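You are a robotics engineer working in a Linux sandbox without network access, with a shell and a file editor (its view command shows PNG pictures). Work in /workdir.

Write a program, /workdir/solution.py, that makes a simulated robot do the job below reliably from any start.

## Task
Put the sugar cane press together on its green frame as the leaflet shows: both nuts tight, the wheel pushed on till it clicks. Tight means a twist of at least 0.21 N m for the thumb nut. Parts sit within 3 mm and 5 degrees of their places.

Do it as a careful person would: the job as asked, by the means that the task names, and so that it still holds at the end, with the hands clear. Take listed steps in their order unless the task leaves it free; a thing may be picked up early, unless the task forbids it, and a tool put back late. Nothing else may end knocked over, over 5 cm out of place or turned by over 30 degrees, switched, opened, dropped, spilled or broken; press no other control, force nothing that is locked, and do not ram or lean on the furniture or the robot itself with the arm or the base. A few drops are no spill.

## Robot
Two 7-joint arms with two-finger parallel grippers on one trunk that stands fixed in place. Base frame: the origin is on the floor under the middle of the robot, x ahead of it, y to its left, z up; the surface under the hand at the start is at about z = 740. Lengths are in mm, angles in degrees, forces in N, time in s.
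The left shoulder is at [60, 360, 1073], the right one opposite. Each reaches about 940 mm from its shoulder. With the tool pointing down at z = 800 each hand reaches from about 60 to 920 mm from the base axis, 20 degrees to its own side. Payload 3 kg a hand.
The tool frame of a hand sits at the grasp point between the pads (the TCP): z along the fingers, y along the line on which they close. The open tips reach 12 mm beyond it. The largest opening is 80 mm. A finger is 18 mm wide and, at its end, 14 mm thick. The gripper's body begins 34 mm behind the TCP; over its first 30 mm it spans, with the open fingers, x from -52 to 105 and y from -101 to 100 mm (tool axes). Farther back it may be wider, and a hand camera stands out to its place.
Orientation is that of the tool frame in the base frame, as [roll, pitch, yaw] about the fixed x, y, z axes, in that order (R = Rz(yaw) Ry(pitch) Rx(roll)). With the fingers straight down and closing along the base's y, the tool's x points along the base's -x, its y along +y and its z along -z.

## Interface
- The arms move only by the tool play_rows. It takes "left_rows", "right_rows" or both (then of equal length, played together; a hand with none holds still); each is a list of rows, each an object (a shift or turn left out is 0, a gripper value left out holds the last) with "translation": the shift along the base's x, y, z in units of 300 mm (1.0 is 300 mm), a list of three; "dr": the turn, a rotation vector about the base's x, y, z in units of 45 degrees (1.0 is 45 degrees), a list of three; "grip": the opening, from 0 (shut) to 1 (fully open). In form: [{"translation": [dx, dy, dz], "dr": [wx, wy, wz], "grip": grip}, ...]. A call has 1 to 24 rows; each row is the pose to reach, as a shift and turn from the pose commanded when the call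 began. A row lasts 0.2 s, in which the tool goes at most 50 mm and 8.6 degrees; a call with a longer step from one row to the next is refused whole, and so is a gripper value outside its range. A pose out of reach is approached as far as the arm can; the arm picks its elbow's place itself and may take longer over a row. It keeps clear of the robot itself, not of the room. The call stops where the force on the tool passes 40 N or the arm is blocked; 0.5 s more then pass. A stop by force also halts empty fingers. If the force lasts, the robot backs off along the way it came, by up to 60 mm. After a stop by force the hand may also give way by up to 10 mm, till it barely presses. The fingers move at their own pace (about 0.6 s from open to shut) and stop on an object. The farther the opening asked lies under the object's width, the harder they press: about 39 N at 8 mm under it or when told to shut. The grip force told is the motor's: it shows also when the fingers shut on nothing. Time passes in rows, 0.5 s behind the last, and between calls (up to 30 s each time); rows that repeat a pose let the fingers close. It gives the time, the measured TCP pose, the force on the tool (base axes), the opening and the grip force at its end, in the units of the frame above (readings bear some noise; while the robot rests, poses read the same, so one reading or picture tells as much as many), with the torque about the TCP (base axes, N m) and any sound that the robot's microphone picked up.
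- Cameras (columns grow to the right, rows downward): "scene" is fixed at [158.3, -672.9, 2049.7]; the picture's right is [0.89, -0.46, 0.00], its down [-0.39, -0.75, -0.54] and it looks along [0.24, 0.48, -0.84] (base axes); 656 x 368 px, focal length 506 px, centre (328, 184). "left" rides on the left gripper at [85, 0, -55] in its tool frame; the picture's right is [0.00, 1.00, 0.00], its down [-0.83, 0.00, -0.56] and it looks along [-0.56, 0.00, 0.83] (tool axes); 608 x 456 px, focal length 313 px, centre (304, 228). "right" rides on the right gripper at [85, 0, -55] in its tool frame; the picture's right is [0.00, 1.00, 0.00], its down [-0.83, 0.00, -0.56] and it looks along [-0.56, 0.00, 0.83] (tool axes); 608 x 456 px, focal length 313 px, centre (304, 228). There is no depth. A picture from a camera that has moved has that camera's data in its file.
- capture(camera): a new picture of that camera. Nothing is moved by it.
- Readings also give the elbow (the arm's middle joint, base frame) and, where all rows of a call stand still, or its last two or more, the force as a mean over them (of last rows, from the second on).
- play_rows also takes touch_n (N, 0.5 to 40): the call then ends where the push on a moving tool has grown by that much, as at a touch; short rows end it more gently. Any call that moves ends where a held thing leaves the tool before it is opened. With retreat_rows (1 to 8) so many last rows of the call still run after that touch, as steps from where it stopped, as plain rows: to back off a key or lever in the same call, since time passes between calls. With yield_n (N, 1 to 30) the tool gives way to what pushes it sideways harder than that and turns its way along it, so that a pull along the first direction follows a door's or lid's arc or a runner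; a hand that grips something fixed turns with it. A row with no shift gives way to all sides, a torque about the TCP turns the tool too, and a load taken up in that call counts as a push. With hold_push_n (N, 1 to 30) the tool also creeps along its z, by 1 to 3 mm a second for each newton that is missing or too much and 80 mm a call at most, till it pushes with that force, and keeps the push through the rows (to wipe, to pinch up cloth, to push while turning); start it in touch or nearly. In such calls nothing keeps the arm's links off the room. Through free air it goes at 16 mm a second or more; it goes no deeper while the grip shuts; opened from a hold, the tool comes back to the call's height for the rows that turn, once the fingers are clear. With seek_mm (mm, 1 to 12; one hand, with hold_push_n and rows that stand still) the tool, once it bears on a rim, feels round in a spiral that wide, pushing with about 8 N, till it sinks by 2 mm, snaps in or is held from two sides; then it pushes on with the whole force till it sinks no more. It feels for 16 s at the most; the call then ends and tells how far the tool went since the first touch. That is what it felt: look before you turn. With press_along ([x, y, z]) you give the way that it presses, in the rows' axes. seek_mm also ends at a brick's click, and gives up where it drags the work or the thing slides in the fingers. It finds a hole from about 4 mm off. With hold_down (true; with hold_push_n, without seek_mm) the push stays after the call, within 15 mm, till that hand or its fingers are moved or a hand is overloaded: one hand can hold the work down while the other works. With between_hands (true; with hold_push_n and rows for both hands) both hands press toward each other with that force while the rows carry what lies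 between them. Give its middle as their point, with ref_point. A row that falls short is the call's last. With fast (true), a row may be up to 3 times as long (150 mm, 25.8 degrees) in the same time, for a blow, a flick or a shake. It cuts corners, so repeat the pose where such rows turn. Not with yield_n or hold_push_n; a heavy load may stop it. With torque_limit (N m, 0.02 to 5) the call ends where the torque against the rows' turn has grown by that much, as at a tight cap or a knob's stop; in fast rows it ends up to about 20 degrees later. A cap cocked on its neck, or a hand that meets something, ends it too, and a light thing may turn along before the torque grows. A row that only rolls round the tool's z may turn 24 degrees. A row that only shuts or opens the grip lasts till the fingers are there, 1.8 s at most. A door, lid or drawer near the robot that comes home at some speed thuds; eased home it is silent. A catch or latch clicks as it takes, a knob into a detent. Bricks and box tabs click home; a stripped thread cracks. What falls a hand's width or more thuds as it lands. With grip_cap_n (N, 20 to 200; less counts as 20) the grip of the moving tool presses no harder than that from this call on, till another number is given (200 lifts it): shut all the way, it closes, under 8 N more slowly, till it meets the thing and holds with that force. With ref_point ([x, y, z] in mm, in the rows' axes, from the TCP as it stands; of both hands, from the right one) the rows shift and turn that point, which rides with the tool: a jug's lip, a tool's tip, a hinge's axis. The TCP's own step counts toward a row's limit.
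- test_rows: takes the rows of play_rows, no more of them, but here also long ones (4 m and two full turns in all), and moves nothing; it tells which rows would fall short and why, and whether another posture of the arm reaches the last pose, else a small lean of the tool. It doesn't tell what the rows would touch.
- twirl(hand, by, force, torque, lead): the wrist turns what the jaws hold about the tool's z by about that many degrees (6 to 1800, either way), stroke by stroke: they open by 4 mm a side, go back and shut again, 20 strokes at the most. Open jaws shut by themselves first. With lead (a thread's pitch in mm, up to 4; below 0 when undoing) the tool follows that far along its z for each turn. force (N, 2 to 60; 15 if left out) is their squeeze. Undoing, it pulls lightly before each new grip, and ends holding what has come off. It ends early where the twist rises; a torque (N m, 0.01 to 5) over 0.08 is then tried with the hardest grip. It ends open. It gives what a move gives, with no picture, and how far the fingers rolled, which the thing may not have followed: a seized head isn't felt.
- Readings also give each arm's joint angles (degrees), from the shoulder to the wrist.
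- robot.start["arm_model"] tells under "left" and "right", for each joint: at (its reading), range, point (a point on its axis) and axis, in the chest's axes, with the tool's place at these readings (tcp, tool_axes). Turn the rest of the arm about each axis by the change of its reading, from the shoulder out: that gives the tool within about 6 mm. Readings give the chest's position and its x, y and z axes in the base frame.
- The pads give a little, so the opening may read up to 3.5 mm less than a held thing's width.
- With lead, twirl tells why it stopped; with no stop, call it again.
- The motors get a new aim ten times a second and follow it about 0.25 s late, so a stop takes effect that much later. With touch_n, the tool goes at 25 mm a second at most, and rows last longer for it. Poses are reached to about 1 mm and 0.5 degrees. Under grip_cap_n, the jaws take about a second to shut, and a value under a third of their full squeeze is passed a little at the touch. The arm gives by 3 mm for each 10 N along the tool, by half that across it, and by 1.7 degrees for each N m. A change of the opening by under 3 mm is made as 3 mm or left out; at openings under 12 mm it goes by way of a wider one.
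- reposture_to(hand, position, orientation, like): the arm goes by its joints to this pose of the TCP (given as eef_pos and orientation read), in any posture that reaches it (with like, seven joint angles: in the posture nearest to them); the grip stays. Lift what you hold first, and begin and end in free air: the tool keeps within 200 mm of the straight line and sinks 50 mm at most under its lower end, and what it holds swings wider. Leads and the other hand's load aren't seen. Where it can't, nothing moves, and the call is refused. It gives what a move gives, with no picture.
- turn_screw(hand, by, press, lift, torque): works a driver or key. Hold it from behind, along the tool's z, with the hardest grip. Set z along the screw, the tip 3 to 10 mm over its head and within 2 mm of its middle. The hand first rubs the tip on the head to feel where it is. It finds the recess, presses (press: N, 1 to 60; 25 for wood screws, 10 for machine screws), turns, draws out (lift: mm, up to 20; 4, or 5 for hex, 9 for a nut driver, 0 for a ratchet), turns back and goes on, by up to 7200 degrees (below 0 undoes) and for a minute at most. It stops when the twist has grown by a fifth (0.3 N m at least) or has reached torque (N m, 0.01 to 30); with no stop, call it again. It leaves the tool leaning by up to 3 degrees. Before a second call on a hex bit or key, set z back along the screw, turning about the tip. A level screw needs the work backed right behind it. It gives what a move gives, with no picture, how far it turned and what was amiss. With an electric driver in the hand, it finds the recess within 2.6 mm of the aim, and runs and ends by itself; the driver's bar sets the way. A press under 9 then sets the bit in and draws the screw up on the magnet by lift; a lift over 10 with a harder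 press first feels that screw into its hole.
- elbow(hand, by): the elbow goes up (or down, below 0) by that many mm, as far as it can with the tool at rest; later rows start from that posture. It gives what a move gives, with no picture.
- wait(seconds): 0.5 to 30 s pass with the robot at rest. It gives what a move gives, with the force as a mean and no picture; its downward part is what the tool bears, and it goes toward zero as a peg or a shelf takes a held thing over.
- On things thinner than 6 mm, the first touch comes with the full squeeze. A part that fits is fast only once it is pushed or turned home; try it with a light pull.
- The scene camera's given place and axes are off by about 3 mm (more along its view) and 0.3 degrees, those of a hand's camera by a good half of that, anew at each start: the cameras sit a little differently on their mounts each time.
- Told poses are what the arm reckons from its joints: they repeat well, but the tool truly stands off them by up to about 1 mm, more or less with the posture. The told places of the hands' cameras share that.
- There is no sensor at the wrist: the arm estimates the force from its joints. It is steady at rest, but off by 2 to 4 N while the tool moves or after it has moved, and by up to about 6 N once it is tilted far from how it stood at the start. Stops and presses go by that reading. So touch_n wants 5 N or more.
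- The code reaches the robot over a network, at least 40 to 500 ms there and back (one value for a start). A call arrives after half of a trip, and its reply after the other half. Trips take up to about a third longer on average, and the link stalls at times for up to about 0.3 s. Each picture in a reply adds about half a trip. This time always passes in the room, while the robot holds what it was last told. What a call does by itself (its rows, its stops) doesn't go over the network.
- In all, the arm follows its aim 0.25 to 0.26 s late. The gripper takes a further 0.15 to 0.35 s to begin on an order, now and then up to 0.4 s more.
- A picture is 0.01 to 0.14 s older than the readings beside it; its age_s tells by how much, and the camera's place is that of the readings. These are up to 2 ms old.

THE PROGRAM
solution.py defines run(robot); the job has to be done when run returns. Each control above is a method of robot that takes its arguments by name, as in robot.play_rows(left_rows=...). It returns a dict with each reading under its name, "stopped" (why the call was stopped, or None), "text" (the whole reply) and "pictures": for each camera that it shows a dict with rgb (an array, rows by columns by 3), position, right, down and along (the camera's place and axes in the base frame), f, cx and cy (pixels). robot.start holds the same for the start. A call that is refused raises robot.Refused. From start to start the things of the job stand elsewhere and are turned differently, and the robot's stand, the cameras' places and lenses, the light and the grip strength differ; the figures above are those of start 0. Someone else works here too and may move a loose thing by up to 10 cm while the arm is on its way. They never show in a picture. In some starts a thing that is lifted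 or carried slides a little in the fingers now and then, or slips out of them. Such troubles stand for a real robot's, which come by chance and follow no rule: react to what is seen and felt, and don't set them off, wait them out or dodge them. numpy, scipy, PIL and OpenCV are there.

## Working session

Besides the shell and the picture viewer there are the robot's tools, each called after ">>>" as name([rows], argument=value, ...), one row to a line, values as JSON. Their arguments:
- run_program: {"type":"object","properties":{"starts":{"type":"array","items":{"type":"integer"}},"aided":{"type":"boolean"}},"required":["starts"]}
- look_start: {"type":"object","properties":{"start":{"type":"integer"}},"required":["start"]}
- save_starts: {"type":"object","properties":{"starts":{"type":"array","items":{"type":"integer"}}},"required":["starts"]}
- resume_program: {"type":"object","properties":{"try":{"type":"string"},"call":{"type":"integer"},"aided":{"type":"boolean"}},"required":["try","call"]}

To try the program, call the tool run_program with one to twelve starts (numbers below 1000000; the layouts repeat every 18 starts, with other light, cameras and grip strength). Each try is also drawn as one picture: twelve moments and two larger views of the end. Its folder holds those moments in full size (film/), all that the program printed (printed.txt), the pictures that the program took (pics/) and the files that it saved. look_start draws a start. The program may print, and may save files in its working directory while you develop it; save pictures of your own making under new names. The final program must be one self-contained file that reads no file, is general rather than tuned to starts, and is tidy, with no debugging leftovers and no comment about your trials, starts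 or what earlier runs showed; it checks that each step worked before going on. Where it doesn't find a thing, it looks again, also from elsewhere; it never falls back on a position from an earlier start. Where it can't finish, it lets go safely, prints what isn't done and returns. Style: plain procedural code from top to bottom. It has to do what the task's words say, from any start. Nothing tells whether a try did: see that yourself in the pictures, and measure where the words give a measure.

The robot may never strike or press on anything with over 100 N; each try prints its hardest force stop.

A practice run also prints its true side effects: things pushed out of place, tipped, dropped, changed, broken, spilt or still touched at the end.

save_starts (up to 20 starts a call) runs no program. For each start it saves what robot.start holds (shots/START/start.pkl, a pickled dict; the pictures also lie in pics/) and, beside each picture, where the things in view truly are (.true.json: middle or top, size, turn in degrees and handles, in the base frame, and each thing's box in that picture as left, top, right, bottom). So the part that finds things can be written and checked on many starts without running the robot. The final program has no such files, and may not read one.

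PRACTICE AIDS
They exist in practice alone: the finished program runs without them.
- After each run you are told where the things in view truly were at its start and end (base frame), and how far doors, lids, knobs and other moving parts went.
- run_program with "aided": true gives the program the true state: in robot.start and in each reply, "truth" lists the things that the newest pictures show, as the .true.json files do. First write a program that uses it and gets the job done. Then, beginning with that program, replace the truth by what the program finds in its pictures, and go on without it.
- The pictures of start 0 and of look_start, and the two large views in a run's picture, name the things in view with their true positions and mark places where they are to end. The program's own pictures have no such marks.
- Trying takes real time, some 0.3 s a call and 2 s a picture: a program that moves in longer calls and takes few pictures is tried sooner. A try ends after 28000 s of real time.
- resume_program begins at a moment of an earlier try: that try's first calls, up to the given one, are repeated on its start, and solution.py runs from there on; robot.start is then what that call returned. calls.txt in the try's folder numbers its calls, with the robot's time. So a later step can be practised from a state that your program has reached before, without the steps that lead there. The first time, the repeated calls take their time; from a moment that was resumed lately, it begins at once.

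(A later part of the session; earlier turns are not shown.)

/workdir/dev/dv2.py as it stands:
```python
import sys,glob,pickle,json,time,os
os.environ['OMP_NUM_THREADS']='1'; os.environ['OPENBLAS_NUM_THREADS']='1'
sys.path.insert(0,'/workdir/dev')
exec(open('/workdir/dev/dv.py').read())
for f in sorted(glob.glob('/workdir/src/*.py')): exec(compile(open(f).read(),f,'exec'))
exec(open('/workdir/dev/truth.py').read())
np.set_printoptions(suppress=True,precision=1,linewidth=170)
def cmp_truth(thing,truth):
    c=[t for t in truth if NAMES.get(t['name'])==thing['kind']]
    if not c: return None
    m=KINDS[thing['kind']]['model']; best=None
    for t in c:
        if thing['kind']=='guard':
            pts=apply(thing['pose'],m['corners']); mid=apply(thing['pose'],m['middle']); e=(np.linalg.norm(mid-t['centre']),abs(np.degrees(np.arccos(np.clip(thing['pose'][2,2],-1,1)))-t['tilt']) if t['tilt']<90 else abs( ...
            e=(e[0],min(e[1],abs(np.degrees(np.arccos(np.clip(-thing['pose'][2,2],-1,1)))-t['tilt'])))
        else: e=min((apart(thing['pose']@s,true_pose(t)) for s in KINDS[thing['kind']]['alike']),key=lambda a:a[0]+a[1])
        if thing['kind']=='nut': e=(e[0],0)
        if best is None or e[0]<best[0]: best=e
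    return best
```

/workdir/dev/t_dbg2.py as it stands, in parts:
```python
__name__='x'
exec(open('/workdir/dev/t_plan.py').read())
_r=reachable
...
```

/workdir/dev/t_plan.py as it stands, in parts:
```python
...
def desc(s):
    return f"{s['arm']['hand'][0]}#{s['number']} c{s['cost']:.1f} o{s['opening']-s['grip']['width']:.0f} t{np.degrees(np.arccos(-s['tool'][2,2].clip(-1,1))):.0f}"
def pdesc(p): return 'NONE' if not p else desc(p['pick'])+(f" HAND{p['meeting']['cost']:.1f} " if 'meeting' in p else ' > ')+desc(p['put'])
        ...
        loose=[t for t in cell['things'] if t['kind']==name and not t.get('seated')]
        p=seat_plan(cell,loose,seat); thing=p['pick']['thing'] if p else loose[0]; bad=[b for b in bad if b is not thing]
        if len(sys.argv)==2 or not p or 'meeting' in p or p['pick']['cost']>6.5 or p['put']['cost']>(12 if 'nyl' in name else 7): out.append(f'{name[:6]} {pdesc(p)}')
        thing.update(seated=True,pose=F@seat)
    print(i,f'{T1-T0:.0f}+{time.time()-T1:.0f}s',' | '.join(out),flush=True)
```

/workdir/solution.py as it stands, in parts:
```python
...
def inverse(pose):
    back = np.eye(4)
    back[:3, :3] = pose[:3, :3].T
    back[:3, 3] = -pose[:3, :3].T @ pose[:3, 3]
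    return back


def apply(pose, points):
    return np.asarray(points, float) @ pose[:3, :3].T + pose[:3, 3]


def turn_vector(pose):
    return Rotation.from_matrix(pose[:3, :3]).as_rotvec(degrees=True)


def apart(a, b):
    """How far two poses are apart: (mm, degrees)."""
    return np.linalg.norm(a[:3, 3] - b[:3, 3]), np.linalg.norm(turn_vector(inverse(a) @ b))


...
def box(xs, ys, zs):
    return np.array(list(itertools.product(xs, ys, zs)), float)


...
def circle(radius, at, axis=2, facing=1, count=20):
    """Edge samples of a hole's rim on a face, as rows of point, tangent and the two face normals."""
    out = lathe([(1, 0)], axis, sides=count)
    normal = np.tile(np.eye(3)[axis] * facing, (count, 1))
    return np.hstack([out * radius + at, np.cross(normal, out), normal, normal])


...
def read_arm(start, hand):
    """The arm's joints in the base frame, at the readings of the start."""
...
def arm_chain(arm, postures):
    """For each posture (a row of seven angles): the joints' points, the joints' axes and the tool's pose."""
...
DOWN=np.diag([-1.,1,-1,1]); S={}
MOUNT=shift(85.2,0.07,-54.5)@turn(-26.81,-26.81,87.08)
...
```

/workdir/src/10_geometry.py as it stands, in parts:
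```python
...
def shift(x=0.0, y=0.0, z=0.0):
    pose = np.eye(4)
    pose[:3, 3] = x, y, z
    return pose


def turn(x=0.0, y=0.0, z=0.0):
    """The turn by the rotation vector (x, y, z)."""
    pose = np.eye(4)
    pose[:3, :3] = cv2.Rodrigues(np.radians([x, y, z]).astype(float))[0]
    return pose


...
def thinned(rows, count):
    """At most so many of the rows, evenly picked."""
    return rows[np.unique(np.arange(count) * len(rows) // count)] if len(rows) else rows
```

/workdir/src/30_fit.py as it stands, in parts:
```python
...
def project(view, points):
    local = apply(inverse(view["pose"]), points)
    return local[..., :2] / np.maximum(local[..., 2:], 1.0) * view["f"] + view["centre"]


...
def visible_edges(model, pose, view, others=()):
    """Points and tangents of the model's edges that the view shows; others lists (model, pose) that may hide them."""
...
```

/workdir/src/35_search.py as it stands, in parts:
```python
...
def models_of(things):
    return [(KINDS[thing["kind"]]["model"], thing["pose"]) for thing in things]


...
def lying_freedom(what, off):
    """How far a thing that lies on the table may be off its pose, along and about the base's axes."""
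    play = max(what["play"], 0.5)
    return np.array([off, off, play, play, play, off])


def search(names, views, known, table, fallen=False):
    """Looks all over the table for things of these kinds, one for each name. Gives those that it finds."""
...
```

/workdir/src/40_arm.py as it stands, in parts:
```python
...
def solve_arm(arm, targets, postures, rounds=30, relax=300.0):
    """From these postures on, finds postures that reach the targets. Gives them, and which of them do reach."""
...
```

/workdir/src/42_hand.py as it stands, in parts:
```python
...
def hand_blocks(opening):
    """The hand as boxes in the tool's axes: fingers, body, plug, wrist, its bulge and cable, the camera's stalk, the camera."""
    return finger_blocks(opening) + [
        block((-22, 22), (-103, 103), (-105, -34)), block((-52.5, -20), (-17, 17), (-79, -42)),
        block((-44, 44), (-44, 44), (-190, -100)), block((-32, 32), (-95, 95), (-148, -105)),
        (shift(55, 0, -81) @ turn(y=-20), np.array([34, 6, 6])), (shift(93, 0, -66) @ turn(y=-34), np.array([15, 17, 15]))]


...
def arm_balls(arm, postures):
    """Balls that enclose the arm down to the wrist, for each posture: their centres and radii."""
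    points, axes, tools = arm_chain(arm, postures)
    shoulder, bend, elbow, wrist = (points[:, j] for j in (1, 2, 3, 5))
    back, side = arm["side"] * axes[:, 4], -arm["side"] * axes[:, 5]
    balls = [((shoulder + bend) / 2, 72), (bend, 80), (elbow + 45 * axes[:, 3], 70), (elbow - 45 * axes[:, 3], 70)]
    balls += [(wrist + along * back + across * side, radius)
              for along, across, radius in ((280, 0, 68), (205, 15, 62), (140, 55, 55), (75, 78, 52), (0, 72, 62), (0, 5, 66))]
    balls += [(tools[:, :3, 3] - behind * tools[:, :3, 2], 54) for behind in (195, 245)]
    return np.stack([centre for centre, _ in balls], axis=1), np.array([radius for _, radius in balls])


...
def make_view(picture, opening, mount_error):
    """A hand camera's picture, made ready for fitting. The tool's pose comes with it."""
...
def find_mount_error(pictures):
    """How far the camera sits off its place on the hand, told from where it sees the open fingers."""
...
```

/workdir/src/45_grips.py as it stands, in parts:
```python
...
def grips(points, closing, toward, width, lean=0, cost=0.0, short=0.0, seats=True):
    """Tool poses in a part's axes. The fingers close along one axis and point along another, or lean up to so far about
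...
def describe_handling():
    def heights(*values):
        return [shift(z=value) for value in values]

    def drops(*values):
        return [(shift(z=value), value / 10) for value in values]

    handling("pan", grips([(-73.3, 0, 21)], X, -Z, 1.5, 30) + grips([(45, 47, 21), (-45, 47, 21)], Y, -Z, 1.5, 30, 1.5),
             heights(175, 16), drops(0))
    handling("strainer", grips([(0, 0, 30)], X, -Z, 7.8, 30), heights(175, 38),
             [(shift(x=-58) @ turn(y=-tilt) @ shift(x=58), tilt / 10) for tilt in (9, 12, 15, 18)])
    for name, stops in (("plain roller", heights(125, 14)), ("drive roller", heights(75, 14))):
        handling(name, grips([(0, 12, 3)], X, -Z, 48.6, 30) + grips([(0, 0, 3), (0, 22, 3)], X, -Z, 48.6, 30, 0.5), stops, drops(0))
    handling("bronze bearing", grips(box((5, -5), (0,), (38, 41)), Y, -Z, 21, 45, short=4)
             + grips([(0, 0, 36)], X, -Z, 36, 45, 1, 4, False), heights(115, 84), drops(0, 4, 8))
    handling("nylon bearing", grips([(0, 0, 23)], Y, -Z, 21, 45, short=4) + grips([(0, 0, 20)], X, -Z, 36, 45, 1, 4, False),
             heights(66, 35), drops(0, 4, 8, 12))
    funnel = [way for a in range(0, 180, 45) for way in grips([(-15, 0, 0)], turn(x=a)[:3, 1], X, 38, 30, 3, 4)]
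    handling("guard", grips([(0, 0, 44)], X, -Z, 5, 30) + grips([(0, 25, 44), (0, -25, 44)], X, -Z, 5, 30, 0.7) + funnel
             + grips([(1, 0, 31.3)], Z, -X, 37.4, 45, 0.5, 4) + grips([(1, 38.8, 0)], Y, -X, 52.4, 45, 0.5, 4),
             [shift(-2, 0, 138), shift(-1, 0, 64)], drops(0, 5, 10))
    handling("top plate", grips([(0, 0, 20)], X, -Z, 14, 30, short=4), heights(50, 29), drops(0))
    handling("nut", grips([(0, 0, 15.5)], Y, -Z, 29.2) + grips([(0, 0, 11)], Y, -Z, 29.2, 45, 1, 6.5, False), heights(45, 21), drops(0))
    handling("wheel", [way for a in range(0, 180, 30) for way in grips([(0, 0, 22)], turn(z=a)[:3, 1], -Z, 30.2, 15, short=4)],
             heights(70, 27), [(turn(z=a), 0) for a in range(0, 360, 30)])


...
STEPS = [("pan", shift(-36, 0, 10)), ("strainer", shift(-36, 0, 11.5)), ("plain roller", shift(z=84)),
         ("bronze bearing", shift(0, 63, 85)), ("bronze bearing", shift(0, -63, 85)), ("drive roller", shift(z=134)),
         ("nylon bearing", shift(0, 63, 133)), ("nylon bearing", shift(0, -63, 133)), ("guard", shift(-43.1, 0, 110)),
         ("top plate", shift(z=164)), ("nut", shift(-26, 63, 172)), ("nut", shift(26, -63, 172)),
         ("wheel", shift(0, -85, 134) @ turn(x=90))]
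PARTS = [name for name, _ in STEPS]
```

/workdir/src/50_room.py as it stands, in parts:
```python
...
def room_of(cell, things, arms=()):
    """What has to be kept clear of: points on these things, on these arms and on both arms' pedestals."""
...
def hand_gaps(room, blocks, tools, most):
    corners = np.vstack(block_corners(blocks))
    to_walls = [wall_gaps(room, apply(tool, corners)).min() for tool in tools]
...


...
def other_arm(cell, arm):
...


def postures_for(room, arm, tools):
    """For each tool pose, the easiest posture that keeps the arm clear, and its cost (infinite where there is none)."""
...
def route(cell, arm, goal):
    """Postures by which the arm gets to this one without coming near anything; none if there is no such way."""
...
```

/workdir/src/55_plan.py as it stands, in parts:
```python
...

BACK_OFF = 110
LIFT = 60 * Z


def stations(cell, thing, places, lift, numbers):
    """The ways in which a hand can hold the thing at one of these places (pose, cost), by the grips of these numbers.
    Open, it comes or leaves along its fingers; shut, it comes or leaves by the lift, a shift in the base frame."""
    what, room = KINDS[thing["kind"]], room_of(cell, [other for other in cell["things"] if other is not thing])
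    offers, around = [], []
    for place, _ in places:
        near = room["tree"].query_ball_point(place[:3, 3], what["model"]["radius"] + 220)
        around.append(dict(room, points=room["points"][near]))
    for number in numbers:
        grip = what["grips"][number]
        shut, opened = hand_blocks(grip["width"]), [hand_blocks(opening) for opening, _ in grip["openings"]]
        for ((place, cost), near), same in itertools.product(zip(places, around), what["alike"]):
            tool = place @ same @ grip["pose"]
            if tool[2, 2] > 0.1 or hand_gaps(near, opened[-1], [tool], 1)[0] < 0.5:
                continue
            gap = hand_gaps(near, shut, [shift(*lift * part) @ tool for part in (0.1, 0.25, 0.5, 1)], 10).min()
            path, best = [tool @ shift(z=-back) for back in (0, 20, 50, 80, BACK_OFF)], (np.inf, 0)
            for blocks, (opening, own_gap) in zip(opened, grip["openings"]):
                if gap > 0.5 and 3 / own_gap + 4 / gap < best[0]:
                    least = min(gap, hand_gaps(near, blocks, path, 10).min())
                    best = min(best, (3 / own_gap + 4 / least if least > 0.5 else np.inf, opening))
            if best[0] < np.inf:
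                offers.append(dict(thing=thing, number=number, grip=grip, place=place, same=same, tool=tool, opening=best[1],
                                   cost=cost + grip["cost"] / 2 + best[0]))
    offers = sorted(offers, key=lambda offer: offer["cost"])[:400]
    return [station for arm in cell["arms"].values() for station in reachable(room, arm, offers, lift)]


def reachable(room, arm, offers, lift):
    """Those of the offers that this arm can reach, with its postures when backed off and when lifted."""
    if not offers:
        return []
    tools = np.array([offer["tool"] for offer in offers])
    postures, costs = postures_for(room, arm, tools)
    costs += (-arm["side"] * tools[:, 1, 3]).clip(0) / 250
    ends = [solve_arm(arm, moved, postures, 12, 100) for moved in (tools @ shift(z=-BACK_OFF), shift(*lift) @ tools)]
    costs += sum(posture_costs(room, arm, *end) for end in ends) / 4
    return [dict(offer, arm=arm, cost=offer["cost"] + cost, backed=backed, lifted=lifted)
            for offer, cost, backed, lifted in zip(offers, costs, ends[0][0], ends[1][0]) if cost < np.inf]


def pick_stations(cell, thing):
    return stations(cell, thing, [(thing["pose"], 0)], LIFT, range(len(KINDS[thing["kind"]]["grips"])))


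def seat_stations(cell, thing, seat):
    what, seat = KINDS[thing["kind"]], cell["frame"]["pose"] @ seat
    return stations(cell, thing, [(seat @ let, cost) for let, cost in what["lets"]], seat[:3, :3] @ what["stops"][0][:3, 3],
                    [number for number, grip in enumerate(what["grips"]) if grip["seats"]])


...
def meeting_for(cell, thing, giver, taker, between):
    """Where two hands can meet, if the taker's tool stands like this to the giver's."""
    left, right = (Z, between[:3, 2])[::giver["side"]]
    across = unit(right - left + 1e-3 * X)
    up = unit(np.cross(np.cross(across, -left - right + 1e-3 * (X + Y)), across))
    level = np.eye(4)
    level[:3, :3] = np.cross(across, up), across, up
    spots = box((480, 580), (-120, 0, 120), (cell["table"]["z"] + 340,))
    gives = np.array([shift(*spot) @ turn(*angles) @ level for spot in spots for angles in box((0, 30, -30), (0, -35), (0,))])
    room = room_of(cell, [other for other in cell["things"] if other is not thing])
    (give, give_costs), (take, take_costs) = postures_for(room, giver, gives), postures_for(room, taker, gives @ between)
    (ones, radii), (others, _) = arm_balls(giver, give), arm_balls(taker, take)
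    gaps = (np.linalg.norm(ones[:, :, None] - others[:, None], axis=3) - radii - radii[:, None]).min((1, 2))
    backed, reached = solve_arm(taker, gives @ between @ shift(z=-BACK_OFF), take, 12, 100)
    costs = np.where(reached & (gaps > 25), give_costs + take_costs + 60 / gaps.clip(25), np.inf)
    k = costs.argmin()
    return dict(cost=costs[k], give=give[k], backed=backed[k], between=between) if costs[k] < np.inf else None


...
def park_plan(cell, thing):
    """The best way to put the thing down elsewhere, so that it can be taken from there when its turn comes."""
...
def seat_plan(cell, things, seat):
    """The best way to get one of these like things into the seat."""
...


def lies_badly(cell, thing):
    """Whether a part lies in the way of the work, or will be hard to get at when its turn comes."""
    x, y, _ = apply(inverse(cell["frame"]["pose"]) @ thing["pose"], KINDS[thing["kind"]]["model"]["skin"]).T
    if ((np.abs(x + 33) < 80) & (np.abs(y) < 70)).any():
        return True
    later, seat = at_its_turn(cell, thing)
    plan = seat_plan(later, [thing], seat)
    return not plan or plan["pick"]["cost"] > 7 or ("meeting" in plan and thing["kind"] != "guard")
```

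```bash
cd /workdir && python - <<'EOF'
p='src/42_hand.py'; s=open(p).read()
s=s.replace("(75, 78, 52), (0, 72, 62), (0, 5, 66))]","(75, 78, 52), (0, 75, 56), (0, 30, 56), (0, -8, 57))]")
open(p,'w').write(s)
p='src/45_grips.py'; s=open(p).read()
s=s.replace('''grips([(0, 0, 23)], Y, -Z, 21, 45, short=4) + grips([(0, 0, 20)], X, -Z, 36, 45, 1, 4, False),
''','''grips([(0, 0, 23)], Y, -Z, 21, 45, short=4) + grips([(7, 0, 23), (-7, 0, 23)], Y, -Z, 21, 45, 1, 4)
             + grips([(0, 0, 20)], X, -Z, 36, 45, 1, 4, False),
''')
open(p,'w').write(s)
p='src/55_plan.py'; s=open(p).read()
s=s.replace('''BACK_OFF = 110
''','''BACK_OFFS = (110, 50)
''')
s=s.replace('''            path, best = [tool @ shift(z=-back) for back in (0, 20, 50, 80, BACK_OFF)], (np.inf, 0)
''','''            path, best = [tool @ shift(z=-back) for back in (0, 20, 50)], (np.inf, 0)
''')
s=s.replace('''                offers.append(dict(thing=thing, number=number, grip=grip, place=place, same=same, tool=tool, opening=best[1],
                                   cost=cost + grip["cost"] / 2 + best[0]))
''','''                roomy = hand_gaps(near, opened[0], [tool @ shift(z=-back) for back in (70, 90, 110)], 5).min() > 3
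                offers += [dict(thing=thing, number=number, grip=grip, place=place, same=same, tool=tool, opening=best[1], back=back,
                                cost=cost + grip["cost"] / 2 + best[0] + 50 / back) for back in BACK_OFFS[not roomy:]]
''')
s=s.replace('''    ends = [solve_arm(arm, moved, postures, 12, 100) for moved in (tools @ shift(z=-BACK_OFF), shift(*lift) @ tools)]
''','''    backs = np.array([shift(z=-offer["back"]) for offer in offers])
    ends = [solve_arm(arm, moved, postures, 12, 100) for moved in (tools @ backs, shift(*lift) @ tools)]
''')
s=s.replace('shift(z=-BACK_OFF), take','shift(z=-BACK_OFFS[0]), take')
s=s.replace('[:400]','[:500]').replace('plan["pick"]["cost"] > 7','plan["pick"]["cost"] > 7.5')
open(p,'w').write(s)
p='dev/t_plan.py'; s=open(p).read()
s=s.replace("""        p=seat_plan(cell,loose,seat); thing""","""        p=seat_plan(cell,loose,seat)
        if not p:
            for t in sorted([t for t in cell['things'] if t['kind'] in PARTS and not t.get('seated')],key=lambda t:np.linalg.norm(t['pose'][:2,3]-loose[0]['pose'][:2,3]))[:3]:
                q=park_plan(cell,t)
                if q: t['pose']=q['put']['place']; out.append(f"CLEAR {t['kind'][:6]} {pdesc(q)}"); p=seat_plan(cell,loose,seat); break
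        thing""").replace("t{np.degrees","b{s['back']} t{np.degrees").replace('>6.5','>7')
open(p,'w').write(s)
EOF
python dev/t_plan.py 0 2 3 > /tmp/s1.txt 2>&1 &
python dev/t_plan.py 9 10 17 > /tmp/s2.txt 2>&1; wait; cat /tmp/s1.txt /tmp/s2.txt
```

```text
0 26+35s PARK0 guard l#67 c4.4 o9 b50 t15 > l#67 c15.2 o9 b110 t15 [110. 480.] 3s | guard l#57 c2.3 o9 b110 t0 HAND1.1 r#35 c4.5 o14 b110 t90
2 34+51s CLEAR guard r#57 c2.3 o9 b110 t5 > r#57 c13.1 o9 b110 t0 | nylon  NONE | guard r#57 c2.3 o9 b110 t0 HAND1.1 l#32 c4.3 o14 b110 t90
3 27+49s PARK0 nut l#4 c4.2 o14 b110 t15 > l#4 c8.2 o14 b110 t15 [ 95. 495.] 7s | CLEAR wheel r#2 c1.9 o14 b110 t15 > r#2 c6.2 o14 b110 t15 | nylon  NONE | guard r#65 c2.9 o9 b110 t14 HAND1.1 l#2 c3.9 o5 b110 t0
9 31+42s PARK0 nut l#6 c4.3 o14 b50 t15 > l#6 c8.6 o14 b110 t15 [200. 225.] 7s | guard r#66 c2.7 o14 b110 t22 HAND1.2 l#2 c3.9 o5 b110 t0
10 30+41s PARK0 nut l#6 c3.6 o14 b110 t15 > l#6 c9.4 o14 b110 t15 [ -85. -180.] 7s | guard r#66 c2.7 o14 b110 t2 HAND1.2 l#2 c3.9 o5 b110 t0
17 32+48s PARK0 strain l#8 c3.1 o14 b110 t15 > l#8 c6.2 o14 b110 t15 [-100.  495.] 3s | PARK0 bronze l#58 c2.4 o14 b110 t15 > l#58 c6.2 o14 b110 t15 [230. 255.] 4s | PARK0 nylon  r#3 c2.7 o9 b110 t0 > r#3 c6.4 o14 b110 t0 [ -55. -180.] 8s | guard r#65 c3.2 o9 b110 t14 HAND1.2 l#2 c4.0 o5 b110 t0
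```

```bash
cd /workdir && python - <<'EOF'
p='src/55_plan.py'; s=open(p).read()
s=s.replace('''    return stations(cell, thing, [(thing["pose"], 0)], LIFT, range(len(KINDS[thing["kind"]]["grips"])))
''','''    """The ways to pick the thing up. A hemmed-in bearing may be taken askew: it turns with the closing jaws."""
    numbers = range(len(KINDS[thing["kind"]]["grips"]))
    found = stations(cell, thing, [(thing["pose"], 0)], LIFT, numbers)
    if "bearing" in thing["kind"] and min([station["cost"] for station in found], default=np.inf) > AWKWARD:
        found += stations(cell, thing, [(thing["pose"] @ turn(z=skew), 2 + abs(skew) / 10) for skew in (10, -10, 20, -20)], LIFT, numbers)
    return found
''')
s=s.replace('LIFT = 60 * Z\n','LIFT = 60 * Z\nAWKWARD = 7.5\n').replace('plan["pick"]["cost"] > 7.5','plan["pick"]["cost"] > AWKWARD')
open(p,'w').write(s)
EOF
python dev/t_plan.py 2 2 | head -1 > /tmp/s1.txt 2>&1 &
python dev/t_plan.py 3 3 | head -1 > /tmp/s2.txt 2>&1; wait; cat /tmp/s1.txt /tmp/s2.txt
```

```text
2 35+44s PARK0 nylon  r#26 c8.3 o14 b110 t30 > r#26 c6.9 o14 b110 t30 [  35. -180.] 7s | guard r#60 c2.3 o9 b110 t5 HAND1.1 l#32 c4.3 o14 b110 t90
3 29+46s PARK0 nut l#4 c4.2 o14 b110 t15 > l#4 c8.2 o14 b110 t15 [ 95. 495.] 7s | PARK0 nylon  r#37 c9.2 o14 b110 t15 > r#37 c7.7 o14 b110 t15 [-160. -150.] 7s | guard r#65 c2.9 o9 b110 t14 HAND1.1 l#2 c3.9 o5 b110 t0Traceback (most recent call last):
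  File "/workdir/dev/t_plan.py", line 30, in <module>
    print(i,f'{T1-T0:.0f}+{time.time()-T1:.0f}s',' | '.join(out),flush=True)
    ~~~~~^^^^^^^^^^^^^^^^^^^^^^^^^^^^^^^^^^^^^^^^^^^^^^^^^^^^^^^^^^^^^^^^^^^
BrokenPipeError: [Errno 32] Broken pipe
Exception ignored on flushing sys.stdout:
BrokenPipeError: [Errno 32] Broken pipe
Traceback (most recent call last):
  File "/workdir/dev/t_plan.py", line 30, in <module>
    print(i,f'{T1-T0:.0f}+{time.time()-T1:.0f}s',' | '.join(out),flush=True)
    ~~~~~^^^^^^^^^^^^^^^^^^^^^^^^^^^^^^^^^^^^^^^^^^^^^^^^^^^^^^^^^^^^^^^^^^^
BrokenPipeError: [Errno 32] Broken pipe
Exception ignored on flushing sys.stdout:
BrokenPipeError: [Errno 32] Broken pipe
```

```bash
cd /workdir && python - <<'EOF'
p='src/45_grips.py'; s=open(p).read()
s=s.replace("return [shift(z=value) for value in values]","return [value * Z for value in values]")
s=s.replace("[shift(-2, 0, 138), shift(-1, 0, 64)]","[138 * Z - 2 * X, 64 * Z - X]")
open(p,'w').write(s)
p='src/55_plan.py'; s=open(p).read()
s=s.replace('what["stops"][0][:3, 3]','what["stops"][0]')
open(p,'w').write(s)
EOF
cat > src/60_moves.py <<'EOF'


# ---------------------------------------------------------------- moving the robot

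class Setback(Exception):
    """A step went wrong: the robot has to look again and make a new plan."""


def told_pose(reply, hand):
    pose = shift(*reply[hand + "_eef_pos"])
    pose[:3, :3] = Rotation.from_euler("xyz", reply[hand + "_orientation"], degrees=True).as_matrix()
    return pose


def command(cell, arm, control, **arguments):
    """Calls one of the robot's controls and notes the arm's readings. Losing the load is a setback."""
    try:
        reply = getattr(cell["robot"], control)(**arguments)
    except cell["robot"].Refused as refusal:
        raise Setback(f"the robot refused a move: {refusal}")
    LOGCALL(cell, arm, control, arguments, reply)  #dbg
    hand = arm["hand"]
    arm.update(posture=np.array(reply[hand + "_joint angles"]), opening=reply[hand + "_gripper_width"], now=told_pose(reply, hand))
    if arm["load"] and (arm["opening"] < arm["width"] - 5 or "left the" in (reply["stopped"] or "")):
        lose_load(cell, arm)
    return reply


def lose_load(cell, arm):
    thing, arm["load"] = arm["load"], None
    forget(cell, thing)
    raise Setback(f"the {thing['kind']} is out of the fingers")


def forget(cell, thing):
    cell["things"] = [other for other in cell["things"] if other is not thing]


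def slide(cell, arm, goal, step=20.0, **options):
    """Moves the tool straight to the goal, by about so many mm a row, easing in and out. Gives why it stopped short, if it did."""
    way, spin = goal[:3, 3] - arm["now"][:3, 3], turn_vector(goal @ inverse(arm["now"]))
    count = min(24, int(max(np.linalg.norm(way) / step, np.linalg.norm(spin) / 4)) + 1)
    rows = [dict(translation=list(way * part / 300), dr=list(spin * part / 45))
            for part in np.sin(np.linspace(0, np.pi / 2, count + 1)[1:]) ** 2]
    stopped = command(cell, arm, "play_rows", **{arm["hand"] + "_rows": rows}, **options)["stopped"]
    if not stopped:
        arm["now"] = goal
    return stopped


def creep(cell, arm, goal, step=5.0, touch=7.0):
    """Slides to the goal through what should be free air. At a touch it goes back, which is a setback."""
    begin = arm["now"]
    if slide(cell, arm, goal, step, touch_n=touch) and apart(arm["now"], goal)[0] > 1.5:
        slide(cell, arm, begin)
        raise Setback("the hand touched something on its way")


def set_jaws(cell, arm, opening):
    command(cell, arm, "play_rows", **{arm["hand"] + "_rows": [dict(grip=float(np.clip(opening / 80, 0, 1)))]})


def swing(cell, arm, posture, halvings=2):
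    """Takes the arm to the posture by its joints."""
    tool = arm_chain(arm, posture[None])[2][0]
    angles = Rotation.from_matrix(tool[:3, :3]).as_euler("xyz", degrees=True)
    load = arm["load"]
    try:
        reply = command(cell, arm, "reposture_to", hand=arm["hand"], position=list(tool[:3, 3]), orientation=list(angles), like=list(posture))
    except Setback:
        if not halvings or arm["load"] is not load:
            raise
        for part in ((arm["posture"] + posture) / 2, posture):
            swing(cell, arm, part, halvings - 1)
        return
    if reply["stopped"]:
        raise Setback(f"the arm was stopped: {reply['stopped']}")


def travel(cell, arm, goal):
    """Takes the arm to the posture by a way that is clear."""
    if np.abs(goal - arm["posture"]).max() > 2:
        postures = route(cell, arm, goal)
        if not postures:
            raise Setback("there is no clear way for the arm")
        for posture in postures:
            swing(cell, arm, posture)


def make_way_for(cell, arm):
    idle = other_arm(cell, arm)
    travel(cell, idle, idle["home"])
EOF
cat > src/65_look.py <<'EOF'


# ---------------------------------------------------------------- looking at the table

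# Things that are told from one another by one search, in the order in which they are looked for.
LOOK_ALIKES = [["leaflet"], ["wheel", "guard"], ["top plate"], ["pan", "strainer"], ["plain roller", "drive roller"],
               ["rest", "stand"], ["bronze bearing", "nut"], ["nylon bearing"]]


def look(cell, arm):
    view = make_view(cell["robot"].capture(camera=arm["hand"])["pictures"][arm["hand"]], arm["opening"], arm["mount_error"])
    arm["now"] = view["tool"]
    LOGLOOK(cell, arm, view)  #dbg
    return view


def look_down(cell, arm, x, y, distance, lean=0.0):
    """A view of this spot of the table, from so far above it, leaning toward the robot; none if the arm can't get there."""
    spot = np.array([x, y, cell["table"]["z"]])
    cameras = [turn(z=yaw) @ turn(y=34.2 - lean - more) @ DOWN @ MOUNT for more in (0, 15, 30) for yaw in (0, 40, -40)]
    tools = np.array([shift(*spot - camera[:3, 3]) @ camera @ shift(z=-distance) @ inverse(MOUNT) for camera in cameras])
    room = room_of(cell, cell["things"])
    postures, costs = postures_for(room, arm, tools)
    costs += np.where(hand_gaps(room, hand_blocks(80), tools, 30) < 25, np.inf, np.arange(len(tools)) / 2)
    if costs.min() == np.inf:
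        return []
    make_way_for(cell, arm)
    travel(cell, arm, postures[costs.argmin()])
    return [look(cell, arm)]


def fit_best(model, poses, views, freedom, reaches, others=(), pivot=None):
    """The best fit from these first guesses; the first of them is favoured a little."""
    model = dict(model, edges=thinned(model["edges"], 1200))
    fits = [fit(model, pose, views, freedom, reaches, others, pivot) for pose in poses]
    return fits[np.argmax([share + 0.03 * (k == 0) for k, (_, share) in enumerate(fits)])]


def neighbours(cell, thing):
    return models_of(other for other in cell["things"] if other is not thing)


def find_again(cell, thing, views):
    """Sets a lying thing's pose by these views. Tells whether it is still there."""
    what = KINDS[thing["kind"]]
    guesses = [shift(*off) @ thing["pose"] for off in (0 * X, 4 * X, -4 * X, 4 * Y, -4 * Y)]
    freedom = np.maximum(lying_freedom(what, 5), (0, 0, 1.5, 0, 0, 0))
    pose, share = fit_best(what["model"], guesses, views, freedom, (8, 5, 3, 2, 1.5), neighbours(cell, thing))
    LOGFIT(cell, "again", thing, pose, share, views[-1])  #dbg
    if share > 0.3:
        thing["pose"] = pose
    return share > 0.3


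def missing(cell, names):
    """The names, each as often as a thing of that kind is not known."""
    return [name for name in sorted(set(names))
            for _ in range(max(PARTS.count(name), 1) - sum(thing["kind"] == name for thing in cell["things"]))]


def take_stock(cell, views, fallen=False):
    """Forgets the loose things that the views show to be gone, and looks in the views for all that isn't known."""
    for thing in loose_things(cell, ["rest", "stand", *PARTS]):
        model, others = KINDS[thing["kind"]]["model"], neighbours(cell, thing)
        clear = [view for view in views if in_plain_sight(model, thing["pose"], view, others)]
        if clear and not find_again(cell, thing, clear):
            forget(cell, thing)
    for group in LOOK_ALIKES:
        if missing(cell, group):
            found = search(missing(cell, group), views, cell["things"], cell["table"], fallen)
            cell["things"] += [dict(thing, seated=False) for thing in found]
            for thing in found: LOGFIT(cell, "found", thing, thing["pose"], thing["merit"], None)  #dbg


def in_plain_sight(model, pose, view, others):
    everywhere = dict(view, f=view["f"] / 20, blind=0 * view["blind"])
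    ahead = apply(inverse(view["pose"]) @ pose, model["middle"])[2] > model["radius"]
    return ahead and len(visible_edges(model, pose, view, others)[0]) > 0.6 * len(visible_edges(model, pose, everywhere)[0])


def loose_things(cell, names):
    held = [id(arm["load"]) for arm in cell["arms"].values()]
    return [thing for thing in cell["things"] if thing["kind"] in names and not thing["seated"] and id(thing) not in held]


def views_of_table(cell, x, y, distance):
    """Views of the table's far and near part on either side, centred so far from the frame."""
    frame, views = cell["frame"]["pose"], []
    for arm in sorted(cell["arms"].values(), key=lambda arm: -np.abs(arm["posture"] - arm["home"]).max()):
        for ahead, lean in ((x + 230, 20), (x, 0)):
            views += look_down(cell, arm, frame[0, 3] + ahead, frame[1, 3] + arm["side"] * y, distance, lean)
    return views


def set_frame(cell, pose):
    cell["frame"]["pose"] = pose
    cell["table"] = dict(z=pose[2, 3], low=pose[:2, 3] + (-265, -603), high=pose[:2, 3] + (445, 605))


def survey(cell):
    """Finds the frame, and then the things on the table about it."""
    for x, y in ((560, 0), (480, -120), (620, 100)):
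        views = look_down(cell, cell["arms"]["right"], x, y, 540, 10)
        found = search(["frame"], views, [], dict(cell["table"], low=(200, -350), high=(900, 350)))
        if found:
            break
    else:
        raise Setback("the green frame is not to be seen")
    cell["frame"] = dict(found[0], seated=True)
    cell["things"] = [cell["frame"]]
    set_frame(cell, found[0]["pose"])
    views += views_of_table(cell, -40, 245, 430)
    set_frame(cell, fit(KINDS["frame"]["model"], found[0]["pose"], views, np.array([8, 8, 8, 0.1, 0.1, 3]))[0])
    take_stock(cell, views)


def look_for(cell, name, attempt):
    """Looks over the table for a part that is not where it was, from other places at each attempt."""
    x, y, distance = ((-40, 245, 430), (-110, 120, 340), (-80, 380, 360), (20, 60, 380))[attempt % 4]
    take_stock(cell, views_of_table(cell, x, y, distance), fallen=True)
    if missing(cell, [name]):
        print(f"The {name} is not to be seen from here.")
EOF
cat > src/70_handle.py <<'EOF'


# ---------------------------------------------------------------- picking parts up and fitting them

def see_load(cell, arm, view):
    """Measures how the part sits in the fingers. If the picture doesn't show it there, it is lost."""
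    thing, tool = arm["load"], view["tool"]
    model, freedom = KINDS[thing["kind"]]["model"], np.array([3, 0.4, 3, 1, 4, 1])
    near = [np.eye(4), shift(x=2), shift(x=-2), shift(z=3), turn(y=4), turn(y=-4)]
    far = [shift(x, 0, z) @ turn(y=a) for x, z, a in box((-5, 0, 5), (-4, 2, 8), (-14, -7, 0, 7, 14))]
    pose, share = fit_best(model, [tool @ off @ arm["hold"] for off in near], [view], freedom, (10, 7, 4, 3, 2), pivot=tool)
    if share < max(0.3, 0.8 * arm["share"]):
        pose, share = fit_best(model, [pose] + [tool @ off @ arm["hold"] for off in far], [view], freedom, (10, 7, 4, 3, 2), pivot=tool)
    LOGFIT(cell, "hold", thing, pose, share, view, arm)  #dbg
    if share < 0.15:
        lose_load(cell, arm)
    arm.update(hold=inverse(tool) @ pose, share=share)
    thing["pose"] = pose


def see_frame(cell, view, spot):
    """How the frame appears shifted in this view, near this spot: that takes out the errors of the arm and its camera."""
    frame = cell["frame"]
    pose, share = fit(KINDS["frame"]["model"], frame["pose"], [view], np.array([2, 2, 1.5, 0.25, 0.25, 0.3]), (8, 5, 3, 2, 1.5),
                      neighbours(cell, frame), shift(*spot))
    LOGFRAME(cell, pose, share, view, spot)  #dbg
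    return pose @ inverse(frame["pose"]) if share > 0.15 else np.eye(4)


def close_on(cell, arm, thing, grip):
    set_jaws(cell, arm, 0)
    if not -4.5 < arm["opening"] - grip["width"] < 3:
        set_jaws(cell, arm, grip["openings"][0][0])
        slide(cell, arm, arm["now"] @ shift(z=-50))
        raise Setback(f"the fingers missed the {thing['kind']}")
    arm.update(load=thing, width=arm["opening"], hold=inverse(grip["pose"]), share=0)


def let_go(cell, arm, opening, back):
    arm["load"] = None
    set_jaws(cell, arm, opening)
    slide(cell, arm, arm["now"] @ shift(z=-back))


def pick_up(cell, station):
    arm, thing = station["arm"], station["thing"]
    planned, views = thing["pose"], []
    on_part = inverse(planned) @ station["tool"]
    make_way_for(cell, arm)
    set_jaws(cell, arm, station["opening"])
    travel(cell, arm, station["backed"])
    for back in (32, 0):
        views.append(look(cell, arm))
        if not find_again(cell, thing, views):
            forget(cell, thing)
            raise Setback(f"the {thing['kind']} is not where it was")
        if max(apart(planned, thing["pose"])) > 12:
            raise Setback(f"the {thing['kind']} has shifted")
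        creep(cell, arm, thing["pose"] @ on_part @ shift(z=-back))
    close_on(cell, arm, thing, station["grip"])
    slide(cell, arm, shift(*LIFT) @ arm["now"], 10)
    see_load(cell, arm, look(cell, arm))


def hand_over(cell, plan):
    giver, taker, meeting = plan["pick"]["arm"], plan["put"]["arm"], plan["meeting"]
    thing, grip = giver["load"], plan["put"]["grip"]
    set_jaws(cell, taker, grip["openings"][0][0])
    travel(cell, giver, meeting["give"])
    travel(cell, taker, meeting["backed"])
    see_load(cell, giver, look(cell, giver))
    goal = thing["pose"] @ plan["pick"]["grip"]["pose"] @ meeting["between"]
    look(cell, taker)
    for back in (45, 0):
        creep(cell, taker, goal @ shift(z=-back))
    close_on(cell, taker, thing, grip)
    let_go(cell, giver, plan["pick"]["opening"], 70)
    see_load(cell, taker, look(cell, taker))
    make_way_for(cell, taker)


def put_aside(cell, station):
    arm, place = station["arm"], station["place"] @ station["same"]
    thing = arm["load"]
    travel(cell, arm, station["lifted"])
    see_load(cell, arm, look(cell, arm))
    creep(cell, arm, shift(z=10) @ place @ inverse(arm["hold"]))
    slide(cell, arm, shift(z=-2) @ place @ inverse(arm["hold"]), 1.2, touch_n=5)
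    thing["pose"] = place
    let_go(cell, arm, station["opening"], station["back"])
    if not find_again(cell, thing, [look(cell, arm)]):
        forget(cell, thing)


def line_up(cell, arm, place, offset):
    """Brings the held part to this offset from its place, by the camera. Gives the tool pose that will have it in its place."""
    for _ in range(4):
        view = look(cell, arm)
        see_load(cell, arm, view)
        home = see_frame(cell, view, place[:3, 3] + offset / 2) @ place @ inverse(arm["hold"])
        off, askew = apart(shift(*offset) @ home, arm["now"])
        if off < 0.35 and askew < 0.35:
            break
        creep(cell, arm, shift(*offset) @ home)
        if off < 1 and askew < 1:
            break
    return home


def fit_in(cell, station, seat):
    """Brings the held part into its seat, lets go of it and checks that it sits there."""
    arm, place, seat = station["arm"], station["place"] @ station["same"], cell["frame"]["pose"] @ seat
    thing, out = arm["load"], seat[:3, 2]
    stops = [seat[:3, :3] @ stop for stop in KINDS[thing["kind"]]["stops"]]
    travel(cell, arm, station["lifted"])
    home = line_up(cell, arm, place, stops[0])
    creep(cell, arm, shift(*stops[1]) @ home)
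    home = line_up(cell, arm, place, stops[1])
    CHECKPOINT(cell, locals())  #dbg
    slide(cell, arm, shift(*-0.7 * out) @ home, 3, touch_n=7)
    short = (arm["now"] - home)[:3, 3] @ out
    LOG("short", short)  #dbg
    if thing["kind"] == "nut":
        return STOP(cell)  #dbg
    let_go(cell, arm, station["opening"], 50)
    check_seat(cell, arm, thing, seat, seat @ station["same"])


def check_seat(cell, arm, thing, seat, wanted):
    view = look(cell, arm)
    thing["pose"] = wanted
    drift = see_frame(cell, view, seat[:3, 3])
    guesses = [shift(*height * seat[:3, 2]) @ drift @ wanted for height in (0, 4, 9, 16)]
    pose, share = fit_best(KINDS[thing["kind"]]["model"], guesses, [view], np.array([2, 2, 2, 2, 2, 2]), (6, 4, 3, 2, 1.5), neighbours(cell, thing))
    LOGFIT(cell, "seat", thing, pose, share, view)  #dbg
    off, askew = apart(drift @ wanted, pose)
    LOG("seat off", off, askew, (inverse(drift @ wanted) @ pose)[:3, 3])  #dbg
    thing["seated"] = True
EOF
cat > src/90_run.py <<'EOF'


# ---------------------------------------------------------------- the job

def set_up(robot):
    start = robot.start
    cell = dict(robot=robot, arms={}, things=[], table=dict(z=740.0, low=(200, -520), high=(900, 520)))
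    for hand, (x, y) in zip(HANDS, ((350, 480), (380, -330))):
        arm = cell["arms"][hand] = read_arm(start, hand)
        arm.update(posture=np.array(start[hand + "_joint angles"]), opening=start[hand + "_gripper_width"], now=told_pose(start, hand),
                   load=None, mount_error=find_mount_error([start["pictures"][hand]]))
        arm["home"] = solve_arm(arm, (shift(x, y, 1130) @ DOWN)[None], arm["posture"][None])[0][0]
    return cell


def carry_out(cell, plan, seat=None):
    LOGPLAN(cell, plan)  #dbg
    pick_up(cell, plan["pick"])
    if "meeting" in plan:
        hand_over(cell, plan)
    if "aside" in plan:
        put_aside(cell, plan["put"])
    else:
        fit_in(cell, plan["put"], seat)


def run(robot):
    cell = set_up(robot)
    survey(cell)
    bad = [thing for thing in loose_things(cell, PARTS) if lies_badly(cell, thing)]
    for name, seat in STEPS:
        for thing in list(bad):
            plan = park_plan(cell, thing)
            if plan:
                bad = [other for other in bad if other is not thing]
                carry_out(cell, plan)
        carry_out(cell, seat_plan(cell, loose_things(cell, [name]), seat), seat)
EOF
cat > dev/hooks.py <<'EOF'


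# ---- dev hooks
import pickle, time, traceback, os, re
np.set_printoptions(suppress=True,precision=1,linewidth=200)
DEV=dict(truth={},n=0,calls=0,t0=time.process_time(),time=0)
NAMES={'juice pan':'pan','strainer':'strainer','plain roller':'plain roller','drive roller':'drive roller','bronze bearing':'bronze bearing','nylon bearing':'nylon bearing','finger guard':'guard','top plate':'top plate','thumb nut':'nut','hand wheel':'wheel','roller rest':'rest','guard stand':'stand','leaflet':'leaflet'}
def LOG(*a): print(f"[{DEV['calls']} {DEV['time']:.0f}s]",*[round(float(x),2) if isinstance(x,(float,np.floating)) else x for x in a])
def LOGCALL(cell,arm,control,arguments,r):
    DEV['time']=r['time_s']; h=arm['hand']
    snd=[l for l in r['text'].split('\n') if 'sound' in l.lower() or 'heard' in l.lower()]
    extra={k:v for k,v in arguments.items() if not k.endswith('_rows') and k not in('position','orientation','like','hand')}
    if r['stopped'] or snd or control not in('play_rows','reposture_to') or 'hold_push_n' in extra:
        LOG(' !',control,h,extra,r['stopped'],snd,'F',r[h+'_force'],'w',r[h+'_gripper_width'], r['text'].split('\n')[0][:400] if control=='twirl' or 'hold_push_n' in extra else '')
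    elif VERBOSE: LOG('  ',control,h,extra,r[h+'_eef_pos'],'F',r[h+'_force'],'w',r[h+'_gripper_width'],np.round(r[h+'_joint angles']))
def LOGLOOK(cell,arm,view): view['id']=DEV['calls']
def truth_of(thing,pose):
    mid=apply(pose,KINDS[thing['kind']]['model']['middle'])
    c=[t for t in DEV.get('now',[]) if NAMES.get(t['name'])==thing['kind']]
    if not c: return ''
    t=min(c,key=lambda t:np.linalg.norm(mid-t['centre'])); return f"true{np.array(t['centre'])-mid} tilt{t['tilt']}"
def draw(view,items,name):
    im=cv2.resize((255*(view['rgb']/255.)**.7).astype(np.uint8),None,fx=1.5,fy=1.5,interpolation=cv2.INTER_CUBIC)
    for (m,T,others),col in zip(items,[(255,0,255),(0,255,255)]):
        for u,v in (project(view,apply(T,visible_edges(m,T,view,others)[0]))+.5)*1.5-.5: cv2.circle(im,(int(round(u)),int(round(v))),1,col,-1)
    cv2.imwrite(name,im[::-1,::-1,::-1],[cv2.IMWRITE_JPEG_QUALITY,85])
def LOGFIT(cell,tag,thing,pose,share,view,arm=None):
    if tag=='found': return LOG(tag,thing['kind'],pose[:3,3],share)
    if arm: d=inverse(view['tool'])@pose@inverse(arm['hold']); d=np.r_[d[:3,3],turn_vector(d)]
    else: d=np.r_[pose[:3,3]-thing['pose'][:3,3],turn_vector(pose@inverse(thing['pose']))]
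    LOG(' ',tag,thing['kind'],d,share,truth_of(thing,pose))
    view.setdefault('items',[]).insert(0,(KINDS[thing['kind']]['model'],pose,[] if arm else neighbours(cell,thing)))
    draw(view,view['items'],f"v{view['id']:03d}.jpg")
    if arm: pickle.dump(dict(view={k:view[k] for k in('tool','pose','f','centre','rgb')},opening=arm['opening'],kind=thing['kind'],hold=arm['hold'],pose=pose,things=[dict(t) for t in cell['things']]),open(f"h{view['id']:03d}.pkl",'wb')) if SAVE else None
def LOGFRAME(cell,pose,share,view,spot):
    d=pose@inverse(cell['frame']['pose']); LOG('   frame',apply(d,spot)-spot,turn_vector(d).round(2),share)
    view.setdefault('items',[]).append((KINDS['frame']['model'],pose,neighbours(cell,cell['frame']))); draw(view,view['items'],f"v{view['id']:03d}.jpg")
def desc(s): return f"{s['arm']['hand'][0]}#{s['number']} c{s['cost']:.1f} o{s['opening']-s['grip']['width']:.0f} b{s['back']} t{np.degrees(np.arccos(-s['tool'][2,2].clip(-1,1))):.0f}"
def LOGPLAN(cell,p): LOG('PLAN',p['pick']['thing']['kind'],desc(p['pick']),'HAND' if 'meeting' in p else 'ASIDE' if 'aside' in p else '>',desc(p['put']),f"cpu{time.process_time()-DEV['t0']:.0f}")
def CHECKPOINT(cell,loc):
    pickle.dump(dict(cell={k:v for k,v in cell.items() if k!='robot'},loc={k:v for k,v in loc.items() if k!='cell'}),open(f"c{DEV['calls']:03d}.pkl",'wb')); LOG('checkpoint')
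class Stop(BaseException): pass
def STOP(cell): raise Stop()
class Spy:
    def __init__(s,robot): s.r=robot; s.start=robot.start; s.Refused=robot.Refused
    def __getattr__(s,name):
        def call(**kw):
            try: r=getattr(s.r,name)(**kw)
            except s.Refused as e: LOG(' ! refused',name,str(e)[:200]); raise
            DEV['calls']+=1
            if name=='capture' and 'truth' in r: DEV['now']=r['truth']
            return r
        return call
VERBOSE=False; SAVE=True
_run=run
def run(robot):
    try: _run(Spy(robot))
    except Stop: pass
    except Exception: traceback.print_exc(file=__import__('sys').stdout)
    LOG('END cpu',time.process_time()-DEV['t0'])
EOF
cat > dev/build.py <<'EOF'
import sys,glob
src=''.join(open(f).read() for f in sorted(glob.glob('/workdir/src/*.py')))
if sys.argv[1:]==['final']: src=''.join(l for l in src.splitlines(True) if not l.rstrip().endswith('#dbg'))
else:
    src+=open('/workdir/dev/hooks.py').read()
    for extra in sys.argv[1:]: src+='\n'+(open(extra).read() if extra.endswith('.py') else extra)+'\n'
compile(src,'solution.py','exec'); open('/workdir/solution.py','w').write(src); print(len(src.splitlines()),'lines')
EOF
python dev/build.py VERBOSE=True
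```

```text
1450 lines
```

>>> run_program(starts=[8], aided=true)

```text
start 8: the program ran to its end; ended at 86 s after 34 calls; force stops 0; side effects: cp pan is still touched; picture: runs/010_start8/film.png
truly, at the start (base frame, mm): juice pan middle [498.0, 270.0, 755.0], turned 1.0 degrees; strainer middle [562.0, 455.0, 758.0], turned -96.0 degrees; plain roller middle [635.0, 292.0, 776.0], turned -87.0 degrees; drive roller middle [714.0, 283.0, 776.0], turned -87.0 degrees; bronze bearing middle [441.0, -54.0, 764.0], turned -86.0 degrees; nylon bearing middle [517.0, -186.0, 755.0], turned 111.0 degrees; bronze bearing middle [667.0, -151.0, 764.0], turned -160.0 degrees; nylon bearing middle [438.0, -132.0, 755.0], turned -25.0 degrees; finger guard middle [792.0, -261.0, 796.0], turned -173.0 degrees; top plate middle [432.0, -378.0, 754.0], turned -81.0 degrees; thumb nut middle [435.0, 72.0, 748.0], turned -60.0 degrees; thumb nut middle [433.0, -194.0, 748.0], turned -18.0 degrees; hand wheel middle [581.0, -384.0, 772.0], turned 89.0 degrees; roller rest middle [675.0, 278.0, 759.0], turned -87.0 degrees; guard stand middle [713.0, -316.0, 754.0], turned -84.0 degrees; leaflet middle [927.0, 35.0, 873.0], turned -91.0 degrees
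truly, at the end (base frame, mm): juice pan middle [578.0, -2.0, 939.0], turned -91.0 degrees; strainer middle [562.0, 455.0, 758.0], turned -96.0 degrees; plain roller middle [635.0, 292.0, 776.0], turned -87.0 degrees; drive roller middle [714.0, 283.0, 776.0], turned -87.0 degrees; bronze bearing middle [441.0, -54.0, 764.0], turned -86.0 degrees; nylon bearing middle [517.0, -186.0, 755.0], turned 111.0 degrees; bronze bearing middle [667.0, -151.0, 764.0], turned -160.0 degrees; nylon bearing middle [438.0, -132.0, 755.0], turned -25.0 degrees; finger guard middle [792.0, -261.0, 796.0], turned -173.0 degrees; top plate middle [432.0, -378.0, 754.0], turned -81.0 degrees; thumb nut middle [435.0, 72.0, 748.0], turned -60.0 degrees; thumb nut middle [433.0, -194.0, 748.0], turned -18.0 degrees; hand wheel middle [581.0, -384.0, 772.0], turned 89.0 degrees; roller rest middle [675.0, 278.0, 759.0], turned -87.0 degrees; guard stand middle [713.0, -316.0, 754.0], turned -84.0 degrees; leaflet middle [927.0, 35.0, 873.0], turned -91.0 degrees
 [498.8, 197.7, 999.9] F [2.8, -1.0, -1.7] w 3.1 [ 11.  -8.   9. 139.   2.  49.  19.]
[23 72s]    reposture_to left {} [505.1, -10.9, 1027.2] F [0.5, 1.4, -0.6] w 3.1 [ 21.   8.  19. 115.  -3.  58. -48.]
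[24 74s]    reposture_to left {} [505.8, -10.8, 947.8] F [2.7, 0.3, 1.0] w 3.1 [ 25.  15.  15. 119.  -5.  47. -46.]
[25 74s]   hold pan [ 0.1 -0.   0.4 -0.   0.8  0.1] 0.72 true[ 1.5 -1.5  1.9] tilt0
[25 74s]    frame [-1.1  0.8 -1.3] [-0.1  0.1 -0.4] 0.65
[26 76s]    play_rows left {'touch_n': 7.0} [505.7, -10.5, 947.1] F [0.7, 0.5, 0.3] w 3.1 [ 23.  14.  16. 120.  -2.  45. -50.]
[27 76s]   hold pan [-0.6  0.   0.2  0.2 -1.3 -0.2] 0.76 true[ 1.4 -0.9  2.4] tilt3
[27 76s]    frame [-0.5  0.9 -1.5] [-0.   0.1 -0.4] 0.62
[28 77s]    play_rows left {'touch_n': 7.0} [504.9, -10.5, 946.9] F [1.0, 0.9, -1.7] w 3.1 [ 24.  14.  16. 120.  -4.  46. -49.]
[29 77s]   hold pan [ -5.9  -0.1  -4.5   0.  -12.7   0.1] 0.72 true[ 1.6  6.6 -2.9] tilt1
[29 77s]    frame [-0.6  0.8 -1. ] [ 0.   0.3 -0.4] 0.57
[30 80s]    play_rows left {'touch_n': 7.0} [505.7, -2.8, 945.0] F [1.1, -1.0, -1.4] w 3.1 [ 28.  18.  14. 114. -14.  58. -40.]
[31 80s]   hold pan [0.  0.1 0.1 0.1 0.1 0. ] 0.68 true[ 1.   6.5 -1.2] tilt11
[31 80s]    frame [-1.1  0.8 -0.9] [ 0.  -0.  -0.3] 0.64
[32 81s]    play_rows left {'touch_n': 7.0} [505.4, -3.0, 944.5] F [0.9, -0.8, -1.2] w 3.1 [ 28.  18.  14. 114. -15.  58. -40.]
[33 84s]  ! play_rows left {'touch_n': 7.0} stopped in row 8 (left hand): the force on the tool changed by as much as was asked; the commanded pose now lies on the row's line, as far along as the tool got [] F [0.9, -1.5, -2.2] w 3.1 
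[34 86s]    play_rows left {} [504.5, -2.6, 945.2] F [0.3, 0.0, -1.7] w 3.1 [ 28.  18.  14. 114. -14.  58. -40.]
Traceback (most recent call last):
  File "solution.py", line 1445, in run
    try: _run(Spy(robot))
         ~~~~^^^^^^^^^^^^
  File "solution.py", line 1388, in run
    carry_out(cell, seat_plan(cell, loose_things(cell, [name]), seat), seat)
    ~~~~~~~~~^^^^^^^^^^^^^^^^^^^^^^^^^^^^^^^^^^^^^^^^^^^^^^^^^^^^^^^^^^^^^^^
  File "solution.py", line 1375, in carry_out
    fit_in(cell, plan["put"], seat)
    ~~~~~~^^^^^^^^^^^^^^^^^^^^^^^^^
  File "solution.py", line 1330, in fit_in
    creep(cell, arm, shift(*stops[1]) @ home)
    ~~~~~^^^^^^^^^^^^^^^^^^^^^^^^^^^^^^^^^^^^
  File "solution.py", line 1055, in creep
    raise Setback("the hand touched something on its way")
<run_path>.Setback: the hand touched something on its way
[34 86s] END cpu 55.42
```

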